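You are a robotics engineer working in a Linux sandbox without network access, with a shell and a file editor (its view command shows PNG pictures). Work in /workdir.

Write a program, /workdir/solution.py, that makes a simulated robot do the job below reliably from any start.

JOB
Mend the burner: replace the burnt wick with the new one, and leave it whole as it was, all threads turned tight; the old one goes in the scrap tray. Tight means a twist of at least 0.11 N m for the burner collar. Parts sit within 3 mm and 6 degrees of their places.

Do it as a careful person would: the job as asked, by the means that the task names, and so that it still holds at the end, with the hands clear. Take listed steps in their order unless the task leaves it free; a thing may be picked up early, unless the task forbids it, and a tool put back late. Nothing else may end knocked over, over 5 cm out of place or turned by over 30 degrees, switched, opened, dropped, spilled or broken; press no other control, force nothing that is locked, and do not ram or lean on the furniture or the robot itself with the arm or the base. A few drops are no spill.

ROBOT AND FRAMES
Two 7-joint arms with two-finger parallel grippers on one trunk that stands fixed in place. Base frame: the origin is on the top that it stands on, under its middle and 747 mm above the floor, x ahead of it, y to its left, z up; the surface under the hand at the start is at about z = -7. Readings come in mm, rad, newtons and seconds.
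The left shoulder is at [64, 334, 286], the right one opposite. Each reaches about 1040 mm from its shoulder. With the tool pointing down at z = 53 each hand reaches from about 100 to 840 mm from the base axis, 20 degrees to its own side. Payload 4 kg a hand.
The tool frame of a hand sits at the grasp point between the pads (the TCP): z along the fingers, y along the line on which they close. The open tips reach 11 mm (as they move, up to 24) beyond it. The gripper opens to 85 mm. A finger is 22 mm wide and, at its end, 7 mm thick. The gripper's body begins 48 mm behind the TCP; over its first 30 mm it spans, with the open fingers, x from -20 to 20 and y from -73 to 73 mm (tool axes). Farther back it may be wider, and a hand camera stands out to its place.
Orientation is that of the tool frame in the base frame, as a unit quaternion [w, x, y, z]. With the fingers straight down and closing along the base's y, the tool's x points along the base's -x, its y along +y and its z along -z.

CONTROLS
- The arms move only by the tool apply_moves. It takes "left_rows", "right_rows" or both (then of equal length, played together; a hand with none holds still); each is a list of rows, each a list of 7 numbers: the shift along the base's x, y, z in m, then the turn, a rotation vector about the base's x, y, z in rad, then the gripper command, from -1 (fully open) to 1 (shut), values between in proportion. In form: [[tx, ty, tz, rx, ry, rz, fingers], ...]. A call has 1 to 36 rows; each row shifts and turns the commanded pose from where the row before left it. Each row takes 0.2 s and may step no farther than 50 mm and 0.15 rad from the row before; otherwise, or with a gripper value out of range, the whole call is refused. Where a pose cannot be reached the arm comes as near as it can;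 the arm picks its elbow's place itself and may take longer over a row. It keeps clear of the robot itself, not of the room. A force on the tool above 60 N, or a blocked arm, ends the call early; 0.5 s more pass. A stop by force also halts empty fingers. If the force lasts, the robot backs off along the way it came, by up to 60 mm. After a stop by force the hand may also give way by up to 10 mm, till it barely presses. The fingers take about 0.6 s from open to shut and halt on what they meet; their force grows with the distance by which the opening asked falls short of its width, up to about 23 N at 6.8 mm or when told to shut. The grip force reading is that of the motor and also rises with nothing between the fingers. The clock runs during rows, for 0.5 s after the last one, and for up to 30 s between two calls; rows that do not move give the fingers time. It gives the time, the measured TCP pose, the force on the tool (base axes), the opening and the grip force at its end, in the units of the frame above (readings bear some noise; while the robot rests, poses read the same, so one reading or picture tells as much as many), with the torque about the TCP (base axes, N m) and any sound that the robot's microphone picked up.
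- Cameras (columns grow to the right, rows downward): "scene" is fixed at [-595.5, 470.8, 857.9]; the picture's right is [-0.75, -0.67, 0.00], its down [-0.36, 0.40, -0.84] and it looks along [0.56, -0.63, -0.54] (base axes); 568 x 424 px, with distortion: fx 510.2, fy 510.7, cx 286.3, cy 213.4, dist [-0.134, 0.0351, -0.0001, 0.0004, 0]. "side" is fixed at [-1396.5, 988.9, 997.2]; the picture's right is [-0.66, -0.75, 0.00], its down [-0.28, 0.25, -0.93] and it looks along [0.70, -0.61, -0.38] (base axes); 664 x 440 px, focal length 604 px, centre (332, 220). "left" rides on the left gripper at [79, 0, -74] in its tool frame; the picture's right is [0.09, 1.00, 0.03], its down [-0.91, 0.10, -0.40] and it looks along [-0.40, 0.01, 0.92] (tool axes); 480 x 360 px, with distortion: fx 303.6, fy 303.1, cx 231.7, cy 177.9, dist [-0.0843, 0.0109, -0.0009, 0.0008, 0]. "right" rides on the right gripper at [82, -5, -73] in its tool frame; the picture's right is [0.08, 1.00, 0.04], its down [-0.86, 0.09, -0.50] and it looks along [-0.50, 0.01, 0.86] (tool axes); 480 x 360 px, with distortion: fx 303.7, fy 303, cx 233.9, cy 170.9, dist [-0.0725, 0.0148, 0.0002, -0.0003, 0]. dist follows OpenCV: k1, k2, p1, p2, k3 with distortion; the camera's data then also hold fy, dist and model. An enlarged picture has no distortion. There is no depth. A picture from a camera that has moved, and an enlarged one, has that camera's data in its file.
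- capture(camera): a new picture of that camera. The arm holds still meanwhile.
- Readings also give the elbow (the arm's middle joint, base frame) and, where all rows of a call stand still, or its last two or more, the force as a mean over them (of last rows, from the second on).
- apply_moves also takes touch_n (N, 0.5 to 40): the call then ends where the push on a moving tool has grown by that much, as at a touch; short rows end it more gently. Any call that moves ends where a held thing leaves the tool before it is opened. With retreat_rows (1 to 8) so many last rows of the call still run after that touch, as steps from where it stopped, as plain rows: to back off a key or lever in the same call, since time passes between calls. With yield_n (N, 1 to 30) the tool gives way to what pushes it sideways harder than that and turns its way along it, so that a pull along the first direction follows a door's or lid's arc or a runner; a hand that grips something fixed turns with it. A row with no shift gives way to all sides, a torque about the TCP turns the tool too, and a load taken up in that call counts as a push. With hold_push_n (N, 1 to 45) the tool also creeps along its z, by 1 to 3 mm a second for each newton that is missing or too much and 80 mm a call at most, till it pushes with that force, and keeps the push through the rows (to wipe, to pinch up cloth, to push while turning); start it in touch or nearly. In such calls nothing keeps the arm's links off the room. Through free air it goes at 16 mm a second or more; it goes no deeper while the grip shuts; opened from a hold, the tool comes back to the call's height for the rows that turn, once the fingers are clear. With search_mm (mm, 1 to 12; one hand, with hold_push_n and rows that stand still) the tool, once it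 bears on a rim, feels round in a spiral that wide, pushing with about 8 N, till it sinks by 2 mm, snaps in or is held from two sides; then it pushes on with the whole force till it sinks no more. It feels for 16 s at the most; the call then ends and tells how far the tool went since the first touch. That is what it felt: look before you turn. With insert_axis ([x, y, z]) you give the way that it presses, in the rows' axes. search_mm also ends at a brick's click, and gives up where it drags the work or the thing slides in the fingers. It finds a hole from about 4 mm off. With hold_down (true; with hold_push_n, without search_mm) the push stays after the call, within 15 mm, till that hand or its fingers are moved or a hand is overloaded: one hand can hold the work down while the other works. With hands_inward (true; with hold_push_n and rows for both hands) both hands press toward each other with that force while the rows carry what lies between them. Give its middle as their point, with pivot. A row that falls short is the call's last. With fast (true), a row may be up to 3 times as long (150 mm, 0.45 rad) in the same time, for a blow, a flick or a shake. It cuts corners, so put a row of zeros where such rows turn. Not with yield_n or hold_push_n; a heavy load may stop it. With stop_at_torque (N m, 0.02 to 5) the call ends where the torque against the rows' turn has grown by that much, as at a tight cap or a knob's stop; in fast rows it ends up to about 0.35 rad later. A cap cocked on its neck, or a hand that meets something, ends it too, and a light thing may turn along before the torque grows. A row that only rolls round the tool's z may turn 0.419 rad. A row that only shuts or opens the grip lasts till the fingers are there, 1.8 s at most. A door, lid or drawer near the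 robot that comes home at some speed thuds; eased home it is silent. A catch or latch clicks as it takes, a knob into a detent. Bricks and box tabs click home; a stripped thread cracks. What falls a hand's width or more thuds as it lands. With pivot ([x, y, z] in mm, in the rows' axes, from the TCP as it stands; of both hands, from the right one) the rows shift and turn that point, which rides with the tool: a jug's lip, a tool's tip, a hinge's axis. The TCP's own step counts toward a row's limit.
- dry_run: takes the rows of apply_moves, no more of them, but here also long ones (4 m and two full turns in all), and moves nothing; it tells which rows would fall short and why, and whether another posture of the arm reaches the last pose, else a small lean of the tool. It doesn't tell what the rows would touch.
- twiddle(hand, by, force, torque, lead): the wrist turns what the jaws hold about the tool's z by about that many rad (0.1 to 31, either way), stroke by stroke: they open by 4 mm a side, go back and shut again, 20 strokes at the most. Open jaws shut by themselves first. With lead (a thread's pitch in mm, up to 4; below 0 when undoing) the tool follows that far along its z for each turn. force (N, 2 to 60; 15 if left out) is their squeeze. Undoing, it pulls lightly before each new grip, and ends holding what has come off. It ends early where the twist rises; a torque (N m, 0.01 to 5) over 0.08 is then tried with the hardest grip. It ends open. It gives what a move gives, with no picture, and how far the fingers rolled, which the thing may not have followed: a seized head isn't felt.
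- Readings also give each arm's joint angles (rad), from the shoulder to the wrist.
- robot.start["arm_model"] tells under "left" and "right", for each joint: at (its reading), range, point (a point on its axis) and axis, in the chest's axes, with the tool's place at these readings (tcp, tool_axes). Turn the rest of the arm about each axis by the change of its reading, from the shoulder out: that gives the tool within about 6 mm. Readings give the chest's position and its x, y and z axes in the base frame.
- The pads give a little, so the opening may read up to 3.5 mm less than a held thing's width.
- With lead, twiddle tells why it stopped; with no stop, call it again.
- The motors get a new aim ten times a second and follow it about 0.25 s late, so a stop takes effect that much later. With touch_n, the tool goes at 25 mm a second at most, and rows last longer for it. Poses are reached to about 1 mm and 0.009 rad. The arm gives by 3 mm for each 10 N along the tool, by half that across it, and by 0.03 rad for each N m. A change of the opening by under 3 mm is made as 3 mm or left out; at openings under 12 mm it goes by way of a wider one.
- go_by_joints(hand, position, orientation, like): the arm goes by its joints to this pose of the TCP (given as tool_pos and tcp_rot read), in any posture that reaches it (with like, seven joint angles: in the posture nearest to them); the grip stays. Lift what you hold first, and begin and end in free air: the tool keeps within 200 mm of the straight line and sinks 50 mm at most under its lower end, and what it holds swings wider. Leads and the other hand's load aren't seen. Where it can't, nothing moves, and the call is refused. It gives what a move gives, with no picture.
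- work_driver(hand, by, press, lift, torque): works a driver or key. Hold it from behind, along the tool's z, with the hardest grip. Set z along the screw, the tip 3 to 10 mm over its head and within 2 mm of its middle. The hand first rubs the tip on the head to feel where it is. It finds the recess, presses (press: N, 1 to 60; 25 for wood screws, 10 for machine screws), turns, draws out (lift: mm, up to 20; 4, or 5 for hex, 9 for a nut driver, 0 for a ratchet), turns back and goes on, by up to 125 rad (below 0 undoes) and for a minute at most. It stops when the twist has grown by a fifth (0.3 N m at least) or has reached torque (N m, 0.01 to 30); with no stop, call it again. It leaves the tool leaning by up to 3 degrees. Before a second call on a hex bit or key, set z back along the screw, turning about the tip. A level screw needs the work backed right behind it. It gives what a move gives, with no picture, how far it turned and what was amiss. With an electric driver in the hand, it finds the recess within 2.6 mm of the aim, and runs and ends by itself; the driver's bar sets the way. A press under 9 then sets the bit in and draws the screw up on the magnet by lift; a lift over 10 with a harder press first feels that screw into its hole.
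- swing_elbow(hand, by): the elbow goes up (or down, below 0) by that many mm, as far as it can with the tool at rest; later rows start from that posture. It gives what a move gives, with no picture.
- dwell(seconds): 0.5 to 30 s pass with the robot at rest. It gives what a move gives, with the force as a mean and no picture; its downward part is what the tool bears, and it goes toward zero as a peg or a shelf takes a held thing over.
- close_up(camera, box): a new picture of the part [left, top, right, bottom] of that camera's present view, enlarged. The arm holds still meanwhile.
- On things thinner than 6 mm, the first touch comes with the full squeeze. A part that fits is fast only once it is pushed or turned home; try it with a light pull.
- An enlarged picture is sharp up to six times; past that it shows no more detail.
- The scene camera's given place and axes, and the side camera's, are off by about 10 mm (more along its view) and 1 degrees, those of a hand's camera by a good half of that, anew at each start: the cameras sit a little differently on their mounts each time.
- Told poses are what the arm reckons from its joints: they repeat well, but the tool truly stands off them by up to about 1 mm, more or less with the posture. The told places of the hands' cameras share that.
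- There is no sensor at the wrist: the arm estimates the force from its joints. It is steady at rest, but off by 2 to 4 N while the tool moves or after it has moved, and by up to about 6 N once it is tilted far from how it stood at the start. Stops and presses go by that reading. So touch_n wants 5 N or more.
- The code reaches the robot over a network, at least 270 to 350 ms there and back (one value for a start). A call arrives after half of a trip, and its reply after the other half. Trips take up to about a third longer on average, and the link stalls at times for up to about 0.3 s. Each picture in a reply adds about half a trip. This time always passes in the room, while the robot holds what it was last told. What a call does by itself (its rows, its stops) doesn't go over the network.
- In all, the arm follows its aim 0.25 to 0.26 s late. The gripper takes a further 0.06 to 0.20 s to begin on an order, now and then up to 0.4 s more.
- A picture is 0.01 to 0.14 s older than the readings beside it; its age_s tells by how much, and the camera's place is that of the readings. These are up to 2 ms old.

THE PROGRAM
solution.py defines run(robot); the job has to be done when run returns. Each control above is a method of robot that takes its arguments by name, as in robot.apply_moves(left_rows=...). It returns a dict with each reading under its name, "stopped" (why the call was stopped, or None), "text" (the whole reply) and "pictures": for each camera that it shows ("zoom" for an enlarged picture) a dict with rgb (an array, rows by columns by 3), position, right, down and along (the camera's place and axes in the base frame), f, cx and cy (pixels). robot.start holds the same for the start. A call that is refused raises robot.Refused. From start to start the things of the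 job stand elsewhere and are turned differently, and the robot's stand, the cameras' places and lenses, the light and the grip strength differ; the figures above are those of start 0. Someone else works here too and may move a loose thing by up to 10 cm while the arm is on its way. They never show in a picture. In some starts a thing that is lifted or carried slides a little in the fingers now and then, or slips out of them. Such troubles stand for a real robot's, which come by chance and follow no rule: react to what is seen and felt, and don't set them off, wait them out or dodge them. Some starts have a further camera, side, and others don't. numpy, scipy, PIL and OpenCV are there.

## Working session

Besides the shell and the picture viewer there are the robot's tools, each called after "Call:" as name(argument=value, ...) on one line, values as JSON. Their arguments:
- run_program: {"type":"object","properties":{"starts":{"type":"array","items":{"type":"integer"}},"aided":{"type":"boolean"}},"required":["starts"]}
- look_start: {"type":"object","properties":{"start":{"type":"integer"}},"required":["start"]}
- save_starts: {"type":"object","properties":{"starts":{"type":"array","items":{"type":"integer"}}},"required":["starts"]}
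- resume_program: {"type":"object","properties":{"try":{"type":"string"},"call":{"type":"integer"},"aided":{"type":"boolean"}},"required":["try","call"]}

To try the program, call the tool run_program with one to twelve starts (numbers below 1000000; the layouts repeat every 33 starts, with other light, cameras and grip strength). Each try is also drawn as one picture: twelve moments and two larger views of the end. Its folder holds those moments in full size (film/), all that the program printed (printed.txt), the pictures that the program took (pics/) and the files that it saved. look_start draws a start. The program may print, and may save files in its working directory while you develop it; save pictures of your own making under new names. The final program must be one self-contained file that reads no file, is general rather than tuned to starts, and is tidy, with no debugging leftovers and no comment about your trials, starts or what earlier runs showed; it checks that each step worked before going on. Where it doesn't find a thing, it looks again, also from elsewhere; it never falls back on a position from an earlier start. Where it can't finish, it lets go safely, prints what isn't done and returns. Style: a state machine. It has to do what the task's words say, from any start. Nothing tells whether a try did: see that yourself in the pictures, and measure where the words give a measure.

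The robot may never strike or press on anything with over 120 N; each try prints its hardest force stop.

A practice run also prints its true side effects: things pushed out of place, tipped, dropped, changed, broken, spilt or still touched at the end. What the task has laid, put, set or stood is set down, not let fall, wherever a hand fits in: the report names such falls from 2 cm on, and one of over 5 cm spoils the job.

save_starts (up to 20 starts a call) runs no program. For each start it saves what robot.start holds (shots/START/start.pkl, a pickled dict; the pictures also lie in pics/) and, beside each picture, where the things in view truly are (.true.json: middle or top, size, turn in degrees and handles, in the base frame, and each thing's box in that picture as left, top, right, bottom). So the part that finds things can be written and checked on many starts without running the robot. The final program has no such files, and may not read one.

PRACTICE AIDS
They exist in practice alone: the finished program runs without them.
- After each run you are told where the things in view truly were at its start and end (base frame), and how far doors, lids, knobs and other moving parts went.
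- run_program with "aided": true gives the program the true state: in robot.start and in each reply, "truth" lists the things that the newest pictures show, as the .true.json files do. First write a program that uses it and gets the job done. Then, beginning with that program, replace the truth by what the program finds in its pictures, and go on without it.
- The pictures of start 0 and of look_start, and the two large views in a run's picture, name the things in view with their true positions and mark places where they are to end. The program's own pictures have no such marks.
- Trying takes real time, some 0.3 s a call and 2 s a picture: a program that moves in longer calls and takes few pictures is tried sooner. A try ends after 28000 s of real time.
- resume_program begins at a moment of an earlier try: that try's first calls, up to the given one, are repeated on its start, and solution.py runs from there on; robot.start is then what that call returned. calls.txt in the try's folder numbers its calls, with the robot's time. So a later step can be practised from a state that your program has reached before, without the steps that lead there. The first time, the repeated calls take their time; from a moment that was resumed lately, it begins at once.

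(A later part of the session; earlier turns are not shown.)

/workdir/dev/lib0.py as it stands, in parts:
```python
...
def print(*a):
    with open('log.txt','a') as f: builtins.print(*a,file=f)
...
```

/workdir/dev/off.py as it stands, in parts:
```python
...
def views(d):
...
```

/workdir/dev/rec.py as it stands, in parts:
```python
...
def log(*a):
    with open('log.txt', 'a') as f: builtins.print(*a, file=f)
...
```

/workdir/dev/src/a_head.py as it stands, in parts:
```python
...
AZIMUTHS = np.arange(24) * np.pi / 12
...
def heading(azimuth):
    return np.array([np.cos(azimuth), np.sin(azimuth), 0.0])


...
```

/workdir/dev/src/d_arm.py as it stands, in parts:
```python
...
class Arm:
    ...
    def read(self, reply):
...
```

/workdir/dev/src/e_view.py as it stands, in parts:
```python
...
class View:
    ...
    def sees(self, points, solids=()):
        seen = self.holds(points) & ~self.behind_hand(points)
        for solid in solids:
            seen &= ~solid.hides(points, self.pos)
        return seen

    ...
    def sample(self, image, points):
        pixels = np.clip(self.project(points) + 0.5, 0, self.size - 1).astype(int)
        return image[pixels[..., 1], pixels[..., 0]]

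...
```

```bash
cd /workdir && cat dev/src/b_chain.py dev/src/c_room.py dev/src/d_arm.py; cat dev/trace.py dev/rec.py dev/sub.py dev/last.sh
```

```text
# ---------------------------------------------------------------- the robot's shape

def beads(a, b, radius, count):
    """A row of spheres (x, y, z, radius) from a to b."""
    return np.column_stack([np.linspace(a, b, count), np.full(count, float(radius))])


MAST = np.vstack([beads([0, 0, 15], [0, 0, 75], 54, 3),
                  beads([38, -12, 112], [-110, -12, 125], 22, 9),
                  beads([38, 12, 112], [-110, 12, 125], 22, 9),
                  beads([-22, 0, 125], [-172, 0, 736], 26, 28),
                  beads([-130, -30, 815], [-130, 30, 815], 70, 2)])
HAND = np.vstack([beads([0, 0, -105], [0, 0, -280], 42, 6),
                  beads([0, -22, -72], [0, 22, -72], 25, 3),
                  beads([88, 0, -90], [60, 0, -125], 27, 2),
                  beads([62, -28, -160], [62, 28, -160], 25, 3),
                  beads([-48, 0, -100], [-48, 0, -115], 27, 2)])


def tip_reach(gap):
    """How far the finger tips stand out beyond the TCP at this opening."""
    return 24.0 - 13.0 * (gap / 85.0) ** 2


def finger_beads(gap):
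    out, tip = gap / 2, tip_reach(gap)
    one = np.vstack([beads([-6, out + 4, tip - 5], [6, out + 4, tip - 5], 6, 2),
                     beads([0, out + 7, tip - 18], [0, out + 12, tip - 40], 13, 2),
                     beads([0, out + 18, tip - 55], [0, 42 + out / 3, -72], 19, 2)])
    return np.vstack([one, one * [1, -1, 1, 1]])


def dots(points):
    return np.column_stack([points, np.zeros(len(points))])


def carried(spheres, tcp, tool):
    """Spheres given in the tool frame, at each of a stack of poses."""
    placed = np.repeat(spheres[None], len(tcp), axis=0)
    placed[..., :3] = tcp[:, None] + spheres[:, :3] @ tool.transpose(0, 2, 1)
    return placed


def room_between(a, b):
    """The room that each sphere of a has from the nearest one of b; either may be a stack of sets."""
    b = np.swapaxes(b, -1, -2)
    squares = ((a[..., :3] ** 2).sum(-1, keepdims=True) + (b[..., :3, :] ** 2).sum(-2, keepdims=True)
               - 2 * a[..., :3] @ b[..., :3, :])
    return (np.sqrt(np.maximum(squares, 0)) - a[..., 3:] - b[..., 3:, :]).min(-1)


class Chain:
    """Kinematics of one arm. The methods take a stack of postures."""

    def __init__(self, start, name):
        model = start["arm_model"][name]
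        frame, origin = np.array(start["chest axes"]), np.array(start["chest position"])
        self.at = np.array(model["at"])
        self.low, self.high = np.array(model["range"]).T
        self.points = np.array(model["point"]) @ frame + origin
        self.axes = unit(np.array(model["axis"]) @ frame)
        self.tcp = np.array(model["tcp"]) @ frame + origin
        self.tool = rot(rotvec((np.array(model["tool_axes"]) @ frame).T))
        self.foot = self.points[0] * [1, 1, 0]
        self.column = beads(self.foot, self.foot + self.points[1, 2] * UP, 50, 9)

    def forward(self, q):
        """Points on the joints' axes, those axes, the TCP and the tool's orientation."""
        turn, shift = np.broadcast_to(np.eye(3), (len(q), 3, 3)), np.zeros((len(q), 3))
        points, axes = np.empty((2, len(q), 7, 3))
        for j, angle in enumerate((q - self.at).T[:, :, None, None]):
            points[:, j], axes[:, j] = turn @ self.points[j] + shift, turn @ self.axes[j]
            k = np.cross(np.eye(3), self.axes[j])
            turn = turn @ (np.eye(3) + np.sin(angle) * k + (1 - np.cos(angle)) * (k @ k))
            shift = points[:, j] - turn @ self.points[j]
        return points, axes, turn @ self.tcp + shift, turn @ self.tool

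    def solve(self, q, pos, tool, rounds, keep_off=None):
        """Move the postures towards the poses by least joint motion; also give what is left over."""
        for _ in range(rounds):
            points, axes, tcp, turn = self.forward(q)
            miss = np.hstack([(pos - tcp) / 1000, rotvec(tool @ turn.transpose(0, 2, 1))])
            jacobian = np.concatenate([np.cross(axes, tcp[:, None] - points) / 1000, axes], axis=2)
            square = jacobian.transpose(0, 2, 1) @ jacobian + 1e-5 * np.eye(6)
            step = (jacobian @ np.linalg.solve(square, miss[..., None]))[..., 0]
            q = q + step / np.maximum(1, np.abs(step).max(1, keepdims=True) / 0.7)
            if keep_off is not None:
                q = np.clip(wrap(q), self.low + keep_off, self.high - keep_off)
        return q, np.abs(miss).max(1)

    def margin(self, q):
        return np.minimum(q - self.low, self.high - q).min(-1)

    def spheres(self, q, in_hand):
        """Shoulder and upper arm, elbow and forearm, and hand as three stacks of spheres."""
        points, axes, tcp, tool = self.forward(q)
        along, across = np.linspace(0, 1, 7)[1:-1, None], np.array([[-24.0], [24.0]])
        parts = [np.hstack([points[:, [j]] + across * axes[:, [j]],
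                            points[:, [j]] * (1 - along) + points[:, [j + 2]] * along]) for j in (1, 3)]
        parts[1] = np.hstack([parts[1], points[:, [5]] + across * axes[:, [5]]])
        upper, fore = (np.pad(part, ((0, 0), (0, 0), (0, 1)), constant_values=52) for part in parts)
        return upper, fore, carried(in_hand, tcp, tool)


# ---------------------------------------------------------------- the surroundings

class Area:
    """A convex area, seen from above."""

    def __init__(self, spheres):
        self.corners = np.zeros((0, 2))
        self.widen(spheres)

    def widen(self, spheres):
        places = spheres[:, None, :2] + spheres[:, None, 3:] * np.array([heading(a)[:2] for a in AZIMUTHS[::2]])
        hull = ConvexHull(np.vstack([self.corners, places.reshape(-1, 2)]))
        self.corners, self.sides = hull.points[hull.vertices], hull.equations

    def depth(self, points):
        return -(points[..., :2] @ self.sides[:, :2].T + self.sides[:, 2]).max(-1)


class Room:
    """What the arms keep clear of: the table, the walls, known solids, seen points and all that is unseen."""

    CELL, SPAN, TALLEST, AMPLE = 20.0, 1700.0, 310.0, 45.0

    def __init__(self):
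        self.table = 0.0
        self.solids = {}
        self.set_points(np.zeros((0, 3)))
        self.indoors = Area(MAST)
        line = np.arange(-self.SPAN, self.SPAN, self.CELL) + self.CELL / 2
        self.cells = np.stack(np.meshgrid(line, line, [0.0], indexing="ij"), -1)[:, :, 0]
        self.unseen = np.full(self.cells.shape[:2], self.TALLEST)

    def set_points(self, points):
        self.points, self.tree = points, cKDTree(points)

    def unseen_height(self, points):
        """How high a thing could stand at these places without having been noticed."""
        index = ((points[..., :2] + self.SPAN) / self.CELL).astype(int)
        return self.unseen[index[..., 0], index[..., 1]]

    def clearance(self, spheres, ignore=()):
        """The room, up to AMPLE, that each sphere has."""
        above = spheres[..., 2] - self.table - self.unseen_height(spheres)
        room = np.minimum(np.minimum(above, self.indoors.depth(spheres)) - spheres[..., 3], self.AMPLE)
        low = spheres[..., 2] - spheres[..., 3] < self.TALLEST + 2 * self.AMPLE
        near = self.tree.query(spheres[low][:, :3], distance_upper_bound=55 + self.AMPLE)[0]
        room[low] = np.minimum(room[low], near - spheres[low][:, 3])
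        solids = [MAST] + [solid for name, solid in self.solids.items() if name not in ignore]
        return np.minimum(room, room_between(spheres, np.vstack(solids)))


# ---------------------------------------------------------------- moving an arm

class Arm:
    """One arm with its gripper and camera. It plans on the other arm standing parked."""

    PARKED = np.array([1.0, -0.33, 0.0, 0.6, 0.0, 0.4, 0.0])

    def __init__(self, robot, name, room):
        self.robot, self.name, self.room = robot, name, room
        self.chain = Chain(robot.start, name)
        self.random = np.random.default_rng(1)
        self.whim = 0.0
        self.load = np.zeros((0, 4))
        self.opening = 85.0
        self.mount, self.calibrated = np.zeros(6), False
        self.read(robot.start)
        self.aim, self.aim_tool = self.pos, self.tool
        self.first_view = View(robot.start["pictures"][name], self)
        self.eye = (self.first_view.pos - self.pos) @ self.tool
        self.gaze = unit(self.first_view.axes @ [0, -0.15, 1]) @ self.tool
        self.plumb = np.arctan2(-self.gaze[0], self.gaze[2])
        self.own = (name, name + " parked")
        room.solids[name + " column"] = self.chain.column
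        room.solids[name + " parked"] = np.hstack(self.chain.spheres(self.PARKED[None], self.shape()))[0]
        room.indoors.widen(np.vstack([room.solids[name] + [0, 0, 0, 15], [*self.chain.foot, 220]]))

    def read(self, reply):
        self.reply = reply
        self.pos = np.array(reply[self.name + "_tool_pos"], float)
        self.tool = Rotation.from_quat(np.roll(reply[self.name + "_tcp_rot"], -1)).as_matrix()
        self.q = np.array(reply[self.name + "_joint angles"], float)
        self.gap = reply[self.name + "_finger_gap"]
        self.force = np.array(reply[self.name + "_contact_force"], float)
        self.torque = np.array(reply[self.name + "_ft_torque"], float)
        self.room.solids[self.name] = np.hstack(self.chain.spheres(self.q[None], self.shape()))[0]

    def shape(self):
        return np.vstack([HAND, finger_beads(self.gap), self.load])

    def clearance(self, q, shape, ignore=()):
        upper, fore, hand = self.chain.spheres(q, shape)
        room = self.room.clearance(np.hstack([upper[:, 4:], fore, hand]), (*self.own, *ignore))
        return np.hstack([room, room_between(upper, hand)])

    # ---- straight moves

    def play(self, steps, **options):
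        """Play rows of (shift, turn). True if a touch ended them."""
        grip = float(np.clip(1 - 2 * self.opening / 85, -1, 1))
        for first in range(0, len(steps), 36):
            part = np.array(steps[first:first + 36], float)
            rows = [[*(step[:3] / 1000).tolist(), *step[3:].tolist(), grip] for step in part]
            self.read(self.robot.apply_moves(**{self.name + "_rows": rows}, **options))
            stopped = self.reply["stopped"] or ("out of reach" if "out of reach" in self.reply["text"] else "")
            if stopped and "touch_n" in options and "as was asked" in stopped:
                way = unit(part[:, :3].sum(0))
                self.aim = self.aim + way * ((self.pos - self.aim) @ way)
                return True
            if stopped:
                self.halted(stopped)
            self.aim = self.aim + part[:, :3].sum(0)
            self.aim_tool = rot(part[:, 3:].sum(0)) @ self.aim_tool
        return False

    def halted(self, why):
        self.aim, self.aim_tool = self.pos, self.tool
        raise Setback(why)

    def move(self, pos, tool=None, step=25.0, **options):
        shift = pos - self.aim
        turn = np.zeros(3) if tool is None else rotvec(tool @ self.aim_tool.T)
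        count = int(np.ceil(max(norm(shift) / step, norm(turn) / 0.14, 1)))
        return self.play([np.r_[shift, turn] / count] * count, **options)

    def shift(self, by, **options):
        return self.move(self.aim + by, **options)

    def roll(self, angle, wait=0, step=0.2, **options):
        """Turn about the vertical, after so many rows at rest."""
        count = int(np.ceil(abs(angle) / step))
        self.play([np.zeros(6)] * wait + [np.r_[0, 0, 0, UP * angle / max(count, 1)]] * count, **options)

    def grip(self, opening):
        if abs(opening - self.opening) > 0.5:
            self.opening = opening
            self.play([np.zeros(6)])

    # ---- choosing a posture, and getting there

    def choose(self, routes, costs, shape, ignore=()):
        """Of routes (lists of poses joined by straight moves), the best one that the arm can follow.

        Gives its index, the posture to begin it in and its whole cost, or None.
        """
        if not routes:
            return None
        ignore = ("left", "right", *self.own, *ignore)
        pos, tool = (np.array([[pose[k] for pose in route] for route in routes]) for k in (0, 1))
        poses = [(pos[:, 0], tool[:, 0])]
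        for k in range(1, pos.shape[1]):
            shift, turn = pos[:, k] - pos[:, k - 1], rotvec(tool[:, k] @ tool[:, k - 1].transpose(0, 2, 1))
            count = int(np.ceil(max(norm(shift).max() / 35, norm(turn).max() / 0.3, 1)))
            poses += [(pos[:, k - 1] + shift * part, rot(turn * part) @ tool[:, k - 1])
                      for part in np.linspace(0, 1, count + 1)[1:]]
        room = np.min([self.room.clearance(carried(shape, *pose), ignore) for pose in poses], axis=0)
        costs = np.array(costs, float) + self.whim * self.random.random(len(routes))
        order = [i for i in np.argsort(costs + self.crowding(room)) if room[i].min() > 0]
        for first in range(0, len(order), 36):
            index = np.repeat(order[first:first + 36], 30)
            q = self.random.uniform(self.chain.low, self.chain.high, (len(index), 7)) * [1, .5, .7, 1, .7, 1, 1]
            q[::30] = self.q
            q, miss = self.chain.solve(q, pos[index, 0], tool[index, 0], 24, keep_off=0.12)
            begin, margin, space = q, np.full(len(q), 0.5), np.full((len(q), 1), Room.AMPLE)
            good = miss < 1e-3
            for pose in poses:
                index, begin, q, margin, space = (a[good] for a in (index, begin, q, margin, space))
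                if not len(q):
                    break
                last, (q, miss) = q, self.chain.solve(q, pose[0][index], pose[1][index], 2)
                margin = np.minimum(margin, self.chain.margin(q))
                space = np.minimum(space, self.clearance(q, shape, ignore))
                good = (miss < 0.03) & (margin > 0.08) & (space.min(1) > 0) & (np.abs(q - last).max(1) < 0.5)
            else:
                if good.any():
                    elbow, detour = self.chain.forward(q)[0][:, 3, 2], 0.8 if len(self.load) else 0.12
                    total = (costs[index] + self.crowding(space) + 8 * (0.5 - margin) ** 2
                             + (np.maximum(600 - elbow, 0) / 200) ** 2 + detour * norm(begin - self.q))
                    best = np.argmin(np.where(good, total, np.inf))
                    return index[best], begin[best], total[best]
        return None

    @staticmethod
    def crowding(room):
        return ((1 - np.clip(room / 25, 0, 1)) ** 2).sum(-1)

    def joint_path(self, goal):
        """Postures that lead to the goal with room to spare, by two random trees."""
        shape = self.shape()
        ends = np.array([self.q, goal])
        at_ends = self.clearance(ends, shape) - 2

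        def free(a, b):
            q = np.linspace(a, b, int(np.abs(b - a).max() / 0.05) + 2)
            need = np.minimum((at_ends + 20 * norm(q[:, None] - ends)[..., None]).min(1), 25)
            return (self.clearance(q, shape) >= need).all()

        if free(*ends):
            return list(ends)
        trees = [[[ends[0]]], [[ends[1]]]]
        for turn in range(1500):
            mine, other = trees[turn % 2], trees[1 - turn % 2]
            wish = ends[0] + self.random.random() * (goal - ends[0]) + self.random.normal(0, 0.3 + turn / 500, 7)
            wish = np.clip(wish, self.chain.low + 0.12, self.chain.high - 0.12)
            branch = min(mine, key=lambda b: norm(b[-1] - wish))
            new = branch[-1] + (wish - branch[-1]) * min(1, self.random.uniform(0.2, 1.5) / norm(wish - branch[-1]))
            if not free(branch[-1], new):
                continue
            mine.append(branch + [new])
            meet = min(other, key=lambda b: norm(b[-1] - new))
            if free(new, meet[-1]):
                rest = (mine[-1] + meet[::-1])[::1 - 2 * (turn % 2)]
                path = [rest[0]]
                while len(rest) > 1:
                    far = next((k for k in range(len(rest) - 1, 1, -1) if free(rest[0], rest[k])), 1)
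                    rest = rest[far:]
                    path.append(rest[0])
                return path
        raise Setback("there is no free way for the %s arm" % self.name)

    def travel(self, goal, pose=None):
        """Go by the joints to a posture, in hops that are short enough to keep to the checked path."""
        if pose is not None and np.abs(goal - self.q).max() < 0.06:
            self.move(*pose)
            return
        path = self.joint_path(goal)
        hops = [q for a, b in zip(path, path[1:]) for q in np.linspace(a, b, int(np.abs(b - a)[:6].max() / 0.8) + 2)[1:]]
        while hops:
            _, _, (tcp,), (tool,) = self.chain.forward(hops[0][None])
            if pose is not None and len(hops) == 1:
                tcp, tool = pose
            quaternion = np.roll(Rotation.from_matrix(tool).as_quat(), 1)
            try:
                self.read(self.robot.go_by_joints(hand=self.name, position=tcp.tolist(),
                                                  orientation=quaternion.tolist(), like=hops[0].tolist()))
            except self.robot.Refused as refusal:
                if np.abs(hops[0] - self.q).max() < 0.15:
                    raise Setback(str(refusal))
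                hops.insert(0, (self.q + hops[0]) / 2)
                continue
            if self.reply["stopped"]:
                self.halted(self.reply["stopped"])
            self.aim, self.aim_tool = tcp, tool
            hops.pop(0)

    def begin(self, routes, costs, shape=None, ignore=()):
        """Go to the start of the best of the routes and give its index."""
        choice = self.choose(routes, costs, self.shape() if shape is None else shape, ignore)
        if choice is None:
            raise OutOfReach("the %s arm has no room or reach for this step" % self.name)
        self.travel(choice[1], routes[choice[0]][0])
        return choice[0]

    def park(self):
        """Stand upright, out of the other arm's way."""
        if norm(self.chain.forward(self.PARKED[None])[2] - self.pos) > 30:
            self.travel(self.PARKED)

    # ---- looking

    def viewing(self, point, distance, azimuth, pitch):
        """The pose in which the camera has the point in the clear part of its picture."""
        tool = tool_down(azimuth, pitch)
        return point - tool @ (self.eye + distance * self.gaze), tool

    def look(self):
        reply = self.robot.capture(camera=self.name)
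        return View(reply["pictures"][self.name], self)

    def look_closely(self, solid, margin):
        """An enlarged picture of the solid's place."""
        camera, spheres = self.first_view, solid.spheres()
        camera.correct(self.mount)
        sides = camera.axes.T[:2] @ camera.tool @ self.tool.T
        points = np.vstack([spheres[:, :3] + (1.2 * spheres[:, 3:] + margin) * side for side in (*sides, *-sides)])
        pixels = camera.project((points - self.pos) @ self.tool @ camera.tool.T + camera.tcp)
        low, high = np.clip([pixels.min(0), pixels.max(0)], 0, camera.size)
        half = camera.size * np.clip(((high - low) / camera.size).max(), 1 / 6, 1) / 2
        if half[0] > 0.42 * camera.size[0]:
            return self.look()
        middle = np.clip((low + high) / 2, half, camera.size - half)
        box = np.round(np.r_[middle - half, middle + half]).astype(int).tolist()
        return View(self.robot.close_up(camera=self.name, box=box)["pictures"]["zoom"], self)


# ================= dev tracing (not part of the final program)
TN={'jar':'burner jar','old wick':'burnt wick','new wick':'new wick','collar':'burner collar','guard':'wind guard','cap':'snuffer cap'}
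NPIC=[0];REL=[0.0]
def t_err(s):
    t=REC.T.get(TN[s.parts[0]])
    if not t: return ''
    return 'err %s tilt %s/%.0f'%(np.round(s.made_of(s.parts[0]).middle-t['centre'],1),t.get('tilt'),np.degrees(np.arccos(min(s.axis[2],1))))
def t_draw(v,s,text):
    im=(255*(v.rgb/255)**.7).astype('uint8');k=320/im.shape[1];im=cv2.resize(im,None,fx=k,fy=k,interpolation=cv2.INTER_AREA)
    P=s.place(s.outline(v,5*norm(s.middle-v.pos)/v.f/k)[0]) if isinstance(s,Solid) else s
    for p in (v.project(P[v.sees(P)])+.5)*k-.5:
        x,y=np.round(p).astype(int)
        if 0<=x<im.shape[1] and 0<=y<im.shape[0]: im[y,x]=(0,255,0)
    NPIC[0]+=1;text='%d %s'%(NPIC[0],text)
    cv2.putText(im,text,(3,12),0,.42,(0,0,0),3);cv2.putText(im,text,(3,12),0,.42,(255,255,0),1)
    cv2.imwrite('d%03d.jpg'%NPIC[0],im[...,::-1]);return 'd%d'%NPIC[0]
FITS=[]
def t_keep(kind,v,s,u,g=None):
    p=lambda s:(s.parts,s.origin,s.scale,s.frame)
    FITS.append(dict(kind=kind,call=len(REC.calls)-1,pic=NPIC[0],pos=v.pos,axes=v.axes,solid=p(s),guess=g and p(g),u=u,truth=REC.T.get(TN[s.parts[0]])));pickle.dump(FITS,open('fits.pkl','wb'))
def trace(kind,*a):
    n='#%d'%(len(REC.calls)-1)
    if kind=='examine':
        v,s,u=a;log(n,' see',s.parts[0],len(s.parts),np.round(s.middle),'%.2f'%u,t_err(s),t_draw(v,s,'%s %.2f'%(s.parts[0],u)));t_keep(kind,v,s,u)
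    elif kind in('held','on'):
        v,s,u,d,t,g=a;log(n,'',kind,s.parts[0],'%.2f'%u,np.round(d,1),'%.1f'%np.degrees(t),t_err(s),t_draw(v,s,kind+' %.2f'%u));t_keep(kind,v,s,u,g)
    elif kind=='calibrate':
        log(n,' cal',a[0]*[1,1,1,1e3,1e3,1e3],'S %.3f'%a[1].scale,'rms %.2f'%a[2],t_err(a[1]))
    elif kind=='spots':
        v,sp=a;log(n,' spots',np.round([c for p,c in sp],1),t_draw(v,np.array([p+(20-k*1.5)*heading(z) for k,(p,c) in enumerate(sp) for z in np.arange(60)/9.5]).reshape(-1,3),'spots'))
    elif kind=='stroke':
        m=a[0];j,c=REC.T.get('burner jar'),REC.T.get('burner collar')
        log(n,' stroke',np.round(m.pos,1),'F',m.force,'Tz',m.torque[2],'gap',m.gap,*(('| jar',j['centre'],j['yaw'],'col',c['foot_top_z'],c['tilt'],'rel',(c['yaw']-j['yaw']+180)%360-180) if j and c else ()))
    elif kind=='state':
        log(n,'STATE',a[1],a[0].arm.name,'t',a[0].arm.reply['time'],'cpu %.0f'%_time.process_time())
        t_save(a[0],a[1])
    else: log(n,'',kind,*[np.round(x,1) if isinstance(x,(float,np.ndarray)) else x for x in a])
def t_save(job,state):
    p=lambda s:s and (s.parts,s.origin,s.scale,s.frame)
    r=job.room
    d=dict(state=state,things={k:p(s) for k,s in job.things.items()},held=p(job.held),tray=job.tray and tuple(job.tray),top=vars(job.top),indoors=vars(r.indoors),table=r.table,points=r.points,unseen=r.unseen.astype('f2'),
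        arms=[(m.name,m.mount,m.calibrated,m.aim,m.aim_tool,m.opening,m.load) for m in job.arms],
        plain={k:v for k,v in vars(job).items() if isinstance(v,(int,float,np.ndarray,str,bool,type(None))) and k not in('held','tray')},armrefs={k:v.name for k,v in vars(job).items() if isinstance(v,Arm)})
    pickle.dump(d,open('s%03d.pkl'%(len(REC.calls)-1),'wb'))


# ================= dev recorder (not part of the final program)
import pickle, builtins, traceback, time as _time
np.set_printoptions(precision=2, suppress=True, linewidth=220)
def log(*a):
    with open('log.txt', 'a') as f: builtins.print(*a, file=f)
class Recorder:
    def __init__(s, robot):
        s._r = robot; s.Refused = robot.Refused; s.start = robot.start; s.calls = [('start', {}, s.strip(robot.start))]; s.T = {}
        s.note(robot.start)
    def strip(s, r):
        r = dict(r)
        if r.get('pictures'): r['pictures'] = {k: {a: b for a, b in v.items() if a != 'rgb'} for k, v in r['pictures'].items()}
        return r
    def note(s, r):
        for t in r.get('truth') or []: s.T[t['name']] = t
    def __getattr__(s, name):
        f = getattr(s._r, name)
        def call(**k):
            try: r = f(**k)
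            except s.Refused as e:
                s.calls.append((name, k, str(e))); log('  REFUSED', name, str(e)[:200]); raise
            s.calls.append((name, k, s.strip(r))); s.note(r)
            return r
        return call
    def save(s):
        pickle.dump(s.calls, open('record.pkl', 'wb'))
_inner_run = run
def run(robot):
    global REC
    REC = Recorder(robot)
    try: _inner_run(REC)
    except Exception:
        log(traceback.format_exc()); print('CRASH', traceback.format_exc()[-300:])
    finally:
        REC.save(); log('cpu', _time.process_time())
def sub(f,a,b,n=1):
    f=f if '/' in f else __import__('glob').glob(f'/workdir/dev/src/{f}_*.py')[0]
    s=open(f).read();assert s.count(a)>=1,(f,a);assert n==0 or s.count(a)==n,(f,a,s.count(a));open(f,'w').write(s.replace(a,b))
#!/bin/sh
# last.sh RUN N : the last N traced lines of each start of a run
for d in /workdir/runs/$(printf %03d $1)_start*; do echo "== ${d##*/}"; grep '^#' $d/log.txt | tail -${2:-4} | cut -c1-150; done
```

```bash
cd /workdir && ls runs | tail -6; grep '^#' runs/028_start28/log.txt | cut -c1-140 | sed -n 18,120p; cat dev/dm.py; cat dev/off.py
```

```text
027_start20
027_start28
028_start19
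028_start2
028_start20
028_start28
#57  see jar 5 [ 267. -142.   60.] 0.70 err [ 1.  -7.1  1.1] tilt 0/0 d15
#57  cal [-5.86  0.83 24.92 -4.62  1.01 -5.58] S 0.935 rms 0.19 err [-0.7 -0.1  0.1] tilt 0/0
#72  see new wick 1 [ 98. -90.   9.] 0.55 err [-0.4  0.1  1. ] tilt 82/82 d16
#79 STATE choose_arm left t 152.7 cpu 31
#79  arms [(np.float64(-0.3), 'left'), (np.float64(1.9), 'right')]
#79 STATE take_cap_off left t 152.7 cpu 37
#82  see jar 5 [ 266. -135.   57.] 0.73 err [-0.4 -0.1  0.1] tilt 0/0 d17
#86  grip cap -0.0
#88  lifted? 0.38 0.31
#90  held cap 0.83 [ 0.2 -0.5 -0.6] -0.2 err [ 0.8 -0.1  1.2] tilt 0/0 d18
#92  held cap 0.82 [-0.4  0.2 -0.1] 0.0 err [-0.2  0.6  0.4] tilt 0/0 d19
#95  down ('cap',) [ 0.6 -0.3  0.4] [ 0.1 -0.3  2.3]
#99  see cap 1 [ 170. -168.   22.] 0.87 err [-0.2  0.4  0.6] tilt 0/0 d20
#99 STATE take_guard_off left t 195.3 cpu 38
#102  see jar 4 [ 265. -135.   46.] 0.77 err [-0.6 -0.2  0.1] tilt 0/0 d21
#106  grip guard 1.2
#108  lifted? 0.50 0.35
#110  held guard 0.93 [ 0.3 -0.3  0.3] 0.1 err [-0.4  0.2  0.5] tilt 0/0 d22
#112  held guard 0.90 [-0.1  0.4 -1.2] 0.0 err [-0.5 -0.3  0.9] tilt 0/0 d23
#115  down ('guard',) [0.2 0.1 0.9] [ 0.   0.6 -0.1]
#119  see guard 1 [ 246. -235.   20.] 0.92 err [-0.4  0.   0.5] tilt 0/0 d24
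#119 STATE unscrew_collar left t 231.8 cpu 40
#124  see jar 3 [ 265. -135.   46.] 0.62 err [-0.6 -0.1  0.1] tilt 0/0 d25
#130  stroke [ 264.7 -135.3   85.6] F [0.2 0.9 1. ] Tz -0.15 gap 30.8 | jar [265.0, -135.0, 33.0] -125.0 col [58.0, 72.0] 0 rel -95.0
#133  see jar 3 [ 265. -135.   46.] 0.46 err [-0.  -0.4  0.1] tilt 0/0 d26
#138  stroke [ 264.8 -135.3   85.4] F [1.  1.3 1.1] Tz -0.01 gap 30.4 | jar [265.0, -135.0, 33.0] -120.0 col [60.0, 73.0] 0 rel 164.0
#141  see jar 3 [ 264. -135.   46.] 0.49 err [-1.  -0.1  0.1] tilt 0/0 d27
#146  stroke [ 263.7 -134.6   85. ] F [0.1 0.7 0.9] Tz -0.11 gap 30.4 | jar [264.0, -136.0, 33.0] -120.0 col [61.0, 75.0] 0 rel 71.0
#149 STATE take_collar_off left t 313.8 cpu 44
#151  see jar 3 [ 264. -135.   46.] 0.53 err [-0.   0.5  0.1] tilt 0/0 d28
#155  grip collar -0.5
#157  lifted? 0.61 0.37
#159  held collar 0.92 [-0.6  0.2 -4.6] 0.1 err [-0.1  0.5 -0.2] tilt 0/0 d29
#162  held collar 0.95 [-0.2 -0.4 -0.1] -0.2 err [0.  0.1 0.4] tilt 0/0 d30
#165  down ('collar',) [-0.3 -0.2  2.4] [ 1.  -0.1  1.2]
#169  see collar 1 [  97. -183.    7.] 0.89 err [-0.3  0.   0.1] tilt 0/0 d31
#169 STATE scrap_old_wick left t 348.9 cpu 47
#174  see jar 2 [ 264. -136.   46.] 0.51 err [0.4 0.3 0.1] tilt 0/0 d32
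#178  grip old wick -0.1
#180  lifted? 0.57 0.23
#182  held old wick 0.76 [-1.  -0.3  0.4] -0.3 err [-1.   0.1  0.8] tilt 0/0 d33
#186  held old wick 0.75 [ 0.7  0.3 -0.1] 0.7 err [ 0.2 -0.3  0.3] tilt 83/83 d34
#188  red 55.16144 42
#188  SETBACK scrap_old_wick the tray is not under the old wick
#197  see jar 1 [ 264. -136.   33.] 0.37 err [-0.1  0.2  0.1] tilt 0/0 d35
#215  held old wick 0.69 [ 0.2 -0.3  0. ] -0.4 err [-0.3  0.2 -0.1] tilt 82/82 d36
#218  down ('old wick',) [ 0.1 -0.2 -0.6] [-1.6  2.4 -0.4]
#222  see old wick 1 [ 185. -297.    9.] 0.62 err [-0.6  0.4  1. ] tilt 82/82 d37
#222  arms [(np.float64(-0.1), 'left'), (np.float64(1.9), 'right')]
#222 STATE scrap_old_wick left t 441.3 cpu 67
#224  see old wick 1 [ 185. -296.    9.] 0.60 err [-0.7  0.6  1. ] tilt 82/82 d38
#227  felt [-0.  -0.3 -2.5] [ 0.5  2.6 -0.2]
#229  grip old wick -0.5
#231  held old wick 0.59 [-0.5  0.2  1.7] 0.3 err [-0.7  0.  -1. ] tilt 82/83 d39
#235  held old wick 0.64 [ 0.4 -0.6 -0.2] 0.4 err [-0.   0.  -0.7] tilt 82/83 d40
#237  red 54.24237 42
#237  SETBACK scrap_old_wick the tray is not under the old wick
#246  see jar 1 [ 264. -136.   33.] 0.39 err [-0.3  0.4  0.1] tilt 0/0 d41
#264  held old wick 0.66 [-0.   0.4  0.2] -0.6 err [-0.1  0.2 -1. ] tilt 82/82 d42
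#267  down ('old wick',) [ 0.1 -0.3 -1.4] [-0.7  2.4 -1.1]
#271  see old wick 1 [ 171. -272.    9.] 0.61 err [-0.7  0.5  1. ] tilt 82/82 d43
#271  arms [(np.float64(-0.1), 'left'), (np.float64(1.9), 'right')]
#271 STATE scrap_old_wick left t 535.4 cpu 80
#273  see old wick 1 [ 171. -272.    9.] 0.60 err [-0.9  0.3  1. ] tilt 82/82 d44
#276  felt [-0.4 -0.  -2.3] [-0.7  1.7 -1.8]
#278  grip old wick -0.5
#280  held old wick 0.53 [-0.6 -0.1  1.3] 0.6 err [-0.3  0.  -0.5] tilt 82/83 d45
#284  held old wick 0.58 [ 0.5 -0.3  0. ] -0.0 err [-0.1 -0.4 -0. ] tilt 82/82 d46
#286  red 57.288708 43
#286  SETBACK scrap_old_wick the tray is not under the old wick
#295  see jar 1 [ 264. -136.   33.] 0.34 err [ 0.  -0.2  0.1] tilt 0/0 d47
#296  see jar 1 [ 370. -330.   33.] 0.16 err [ 105.7 -194.3    0.1] tilt 0/0 d48
#304  see jar 1 [ 380. -351.   33.] 0.20 err [ 116.4 -215.4    0.1] tilt 0/0 d49
#305  see jar 1 [ 263. -136.   33.] 0.38 err [-0.7  0.1  0.1] tilt 0/0 d50
#324  held old wick 0.57 [-0.7 -0.   0.5] -0.7 err [ 0.4 -0.1 -1.3] tilt 82/82 d51
#327  down ('old wick',) [ 0.1 -0.3 -2. ] [ 1.   1.7 -1.3]
#331  see old wick 1 [ 171. -272.    9.] 0.61 err [-0.   1.3  1. ] tilt 82/82 d52
#331  arms [(np.float64(-0.2), 'left'), (np.float64(2.3), 'right')]
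#331 STATE scrap_old_wick left t 637.4 cpu 95
#333  see old wick 1 [ 171. -272.    9.] 0.63 err [-0.2  1.   1. ] tilt 82/82 d53
#336  felt [ 0.3 -0.5 -2.4] [ 1.2  1.6 -1.5]
#338  grip old wick -0.5
#340  held old wick 0.69 [-0.4  0.   1.1] -0.0 err [-0.6  0.8 -0.4] tilt 82/82 d54
#344  held old wick 0.75 [-0.1 -0.3 -0. ] 0.3 err [ 0.1 -0.  -0.3] tilt 83/83 d55
#346  red 47.396877 42
#346  SETBACK scrap_old_wick the tray is not under the old wick
#352  held old wick 0.73 [ 0.2 -0.1  0. ] -0.3 err [-0.5  0.8 -0.9] tilt 82/82 d56
#355  down ('old wick',) [ 0.4 -0.3 -1.5] [ 0.   0.9 -3.2]
#359  see old wick 1 [ 155. -248.    9.] 0.63 err [0.2 0.5 1. ] tilt 82/82 d57
"""montage of trace pictures: dm.py run start cols n.. (a-b ranges)"""
import sys,glob,cv2,numpy as np
ims=[];cols=int(sys.argv[1])
for a in sys.argv[2:]:
    if '_' in a: r,s=a.split('_');d=glob.glob(f'/workdir/runs/{int(r):03d}_start{s}')[0];continue
    lo,hi=(a.split('-')+[a])[:2]
    for n in range(int(lo),int(hi)+1):
        im=cv2.imread(f'{d}/d{n:03d}.jpg')
        if im is not None: ims.append(im)
h,w=240,320;M=np.zeros((h*-(-len(ims)//cols),w*cols,3),np.uint8)
for k,i in enumerate(ims): M[k//cols*h:k//cols*h+min(h,i.shape[0]),k%cols*w:k%cols*w+i.shape[1]]=i[:h]
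cv2.imwrite('/workdir/pics/m1.png',M)
"""offline helpers: exec the sections, load recordings"""
import glob,pickle,sys,time,os,json
for _f in sorted(glob.glob('/workdir/dev/src/*.py')): exec(compile(open(_f).read(),_f,'exec'))
np.set_printoptions(precision=2,suppress=True,linewidth=220)
class FakeArm:
    def __init__(s,r,h):
        s.name=h;s.pos=np.array(r[h+'_tool_pos'],float);s.tool=Rotation.from_quat(np.roll(r[h+'_tcp_rot'],-1)).as_matrix();s.gap=r[h+'_finger_gap'];s.mount=np.zeros(6)
def calls(d):
    C=pickle.load(open(d+'/record.pkl','rb'))
    files=sorted((f for f in glob.glob(d+'/pics/*.png') if not os.path.basename(f).startswith('000_')),key=lambda f:int(os.path.basename(f).split('_')[0]))
    i=0
    for n,(name,k,r) in enumerate(C):
        if isinstance(r,dict) and r.get('pictures'):
            for c,p in r['pictures'].items():
                if n==0: p['file']=f'{d}/pics/000_{c}.png'
                else: p['file']=files[i];i+=1;assert p['file'].endswith(c+'.png'),(p['file'],c)
    return C
def views(d):
    out=[];state={};T={}
    for n,(name,k,r) in enumerate(calls(d)):
        if not isinstance(r,dict): continue
        state.update(r)
        for t in r.get('truth') or []: T[t['name']]=t
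        if n and r.get('pictures') and k['camera'] in('left','right'):
            p=dict(list(r['pictures'].values())[0]);p['rgb']=cv2.imread(p['file'])[...,::-1]
            v=View(p,FakeArm(state,k['camera']));v.hand=k['camera'];v.zoomed=name=='close_up';v.n=n;v.truth=dict(T);v.state=dict(state);v.file=p['file'];out.append(v)
    return out
def tile(ims,cols,out='/workdir/pics/m1.png'):
    h=max(i.shape[0] for i in ims);w=max(i.shape[1] for i in ims);rows=(len(ims)+cols-1)//cols
    M=np.zeros((h*rows,w*cols,3),np.uint8)
    for k,i in enumerate(ims): M[k//cols*h:k//cols*h+i.shape[0],k%cols*w:k%cols*w+i.shape[1]]=i
    cv2.imwrite(out,M[...,::-1])
def label(im,t,y=12,c=(255,255,0)):
    cv2.putText(im,str(t),(3,y),0,.42,(0,0,0),3);cv2.putText(im,str(t),(3,y),0,.42,c,1);return im
def topmap(P,k=0.5):
    im=np.zeros((int(1100*k),int(1700*k),3),np.uint8);P=P[np.argsort(P[:,2])]
    u=((700-P[:,1])*k).astype(int);v=((850-P[:,0])*k).astype(int);ok=(u>=0)&(u<im.shape[1])&(v>=0)&(v<im.shape[0])
    col=cv2.applyColorMap((np.sqrt(np.clip(P[:,2]+10,0,330)/330)*255).astype('uint8')[:,None],cv2.COLORMAP_TURBO)[:,0,::-1]
    im[v[ok],u[ok]]=col[ok];return cv2.dilate(im,np.ones((2,2)))
def draw(v,solids,k=1,crop=None,gamma=.7,others=(),t=None,size=None):
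    im=(255*(v.rgb/255)**gamma).astype('uint8');o=np.zeros(2)
    if crop:
        c=v.project(solids[0].middle);h=crop*v.f/norm(solids[0].middle-v.pos);k=size/2/h;o=c-h
        im=cv2.warpAffine(im,np.array([[k,0,-k*o[0]],[0,k,-k*o[1]]]),(size,size),flags=cv2.INTER_CUBIC)
    elif k!=1: im=cv2.warpAffine(im,np.array([[k,0,0],[0,k,0.]]),tuple((v.size*k).astype(int)),flags=cv2.INTER_CUBIC)
    for s,col in zip(solids,[(0,255,0),(0,255,255),(255,0,255),(255,255,0)]*9):
        P=s.place(s.outline(v,5*norm(s.middle-v.pos)/v.f/k)[0])
        for p in (v.project(P[v.sees(P,others)])-o)*k:
            x,y=np.round(p).astype(int)
            if 0<=x<im.shape[1] and 0<=y<im.shape[0]: im[y,x]=col
    return label(im,t) if t else im
def true_jar(v,parts=('jar','collar','guard','cap')):
    T=v.truth;z0=T['burner jar']['foot_top_z'][0]
    S=np.mean([T['burner jar']['size'][2]/70,T['burner jar']['size'][1]/60,T['new wick']['size'][2]/85.7])
    return Solid(parts,np.r_[T['burner jar']['centre'][:2],z0],S)
def trace(*a): pass
def fits(d):
    """the traced fits of a run, each with its view (as corrected then) and solid"""
    V={v.n:v for v in views(d)};F=pickle.load(open(d+'/fits.pkl','rb'))
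    for f in F:
        v=f['view']=V[f['call']];v.pos,v.axes=f['pos'],f['axes'];f['solid']=Solid(*f['solid']);f['guess']=f['guess'] and Solid(*f['guess']);f['run']=d
    return {f['pic']:f for f in F}
```

```bash
cd /workdir && cat > dev/o_red.py <<'E'
exec(open('/workdir/dev/off.py').read())
for d in sorted(glob.glob('runs/018_*')+glob.glob('runs/02[3-8]_*')):
    tr=[];tb=[]
    for v in views(d):
        T=v.truth;t=T.get('scrap tray');j=T.get('burner jar')
        if v.zoomed or not t or not j: continue
        r,g,b=np.log(cv2.GaussianBlur(v.rgb.astype('f4'),(0,0),1)+5).transpose(2,0,1);red=r-g-.8*np.maximum(g-b,0)
        P=np.r_[t['centre'][:2],j['foot_top_z'][0]+3]+np.array([25*heading(a) for a in AZIMUTHS]);P=P[v.sees(P)]
        if len(P)>12: tr.append(np.median(v.sample(red,P)))
        P=np.r_[j['centre'][:2],j['foot_top_z'][0]]+np.array([75*heading(a) for a in AZIMUTHS]);P=P[v.sees(P)]
        if len(P)>12: tb.append(np.median(v.sample(red,P)))
    if tr: print(d[5:],np.round(np.sort(tr)[[0,min(1,len(tr)-1),-1]],2),'table',np.round([min(tb),np.median(tb),max(tb)],2))
E
python dev/o_red.py
```

```text
Traceback (most recent call last):
  File "/workdir/dev/o_red.py", line 8, in <module>
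    P=np.r_[t['centre'][:2],j['foot_top_z'][0]+3]+np.array([25*heading(a) for a in AZIMUTHS]);P=P[v.sees(P)]
            ~^^^^^^^^^^
KeyError: 'centre'
```

```bash
cd /workdir && python - <<'E'
import pickle
C=pickle.load(open('runs/028_start28/record.pkl','rb'))
T={}
for n,k,r in C:
    if isinstance(r,dict):
        for t in r.get('truth') or []: T[t['name']]=t
for k,t in T.items(): print({a:b for a,b in t.items() if a not in('box',)}) if k in('scrap tray','burner jar') else print(k,end='; ')
E
```

```text
{'name': 'burner jar', 'centre': [264.0, -136.0, 33.0], 'size': [56.0, 56.0, 66.0], 'yaw': -120.0, 'tilt': 0, 'foot_top_z': [0.0, 66.0]}
new wick; wind guard; snuffer cap; {'name': 'scrap tray', 'top': [251.0, 37.0, 4.0], 'size': [145.0, 105.0], 'yaw': -83.0}
leaflet; wick stand; mould carton; burner collar; rubber pad; thumb nut; burnt wick; wooden block; cover plate; pin block; 
```

```bash
cd /workdir && sed -i "s/t\['centre'\]\[:2\]/t['top'][:2]/" dev/o_red.py && python dev/o_red.py
```

```text
Traceback (most recent call last):
  File "/workdir/dev/o_red.py", line 8, in <module>
    P=np.r_[t['top'][:2],j['foot_top_z'][0]+3]+np.array([25*heading(a) for a in AZIMUTHS]);P=P[v.sees(P)]
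            ~^^^^^^^
KeyError: 'top'
```

```bash
cd /workdir && sed -i "s/t\['top'\]\[:2\]/(t.get('top') or t['centre'])[:2]/" dev/o_red.py && python dev/o_red.py
```

```text
018_start0 [0.05 0.06 0.89] table [-0.02  0.03  0.05]
018_start11 [0.56 0.56 0.77] table [0.01 0.01 0.07]
018_start12 [0.75 0.76 1.08] table [0.02 0.1  0.11]
018_start13 [0.62 0.62 0.99] table [0.15 0.2  0.22]
018_start17 [0.44 0.5  0.97] table [-0.09 -0.01  0.  ]
018_start2 [0.11 0.43 0.73] table [-0.04 -0.04 -0.03]
018_start21 [0.42 0.46 0.72] table [-0.15 -0.14 -0.02]
018_start26 [0.5  0.51 0.97] table [0.02 0.04 0.14]
018_start31 [0.5  0.51 1.06] table [-0.11 -0.08 -0.07]
018_start4 [0.62 0.63 0.78] table [0.18 0.18 0.19]
018_start9 [0.59 0.61 0.78] table [-0.04 -0.03  0.05]
023_start2 [0.5  0.52 0.7 ] table [-0.04 -0.03  0.04]
023_start20 [0.38 0.39 0.63] table [-0.09 -0.08 -0.08]
024_start20 [0.38 0.38 0.63] table [-0.09 -0.08 -0.08]
024_start28 [0.36 0.36 0.5 ] table [-0.09 -0.08 -0.07]
027_start19 [0.5 0.5 0.8] table [0.03 0.03 0.04]
027_start2 [0.5  0.52 0.7 ] table [-0.04 -0.04  0.05]
027_start20 [0.42 0.43 0.63] table [-0.09 -0.08 -0.08]
027_start28 [0.36 0.37 0.5 ] table [-0.08 -0.08 -0.07]
028_start19 [0.46 0.49 0.8 ] table [0.02 0.03 0.04]
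028_start2 [0.51 0.51 0.82] table [-0.04 -0.04  0.05]
028_start20 [0.34 0.35 0.74] table [-0.09 -0.08 -0.08]
028_start28 [0.34 0.34 0.5 ] table [-0.09 -0.08 -0.07]
```

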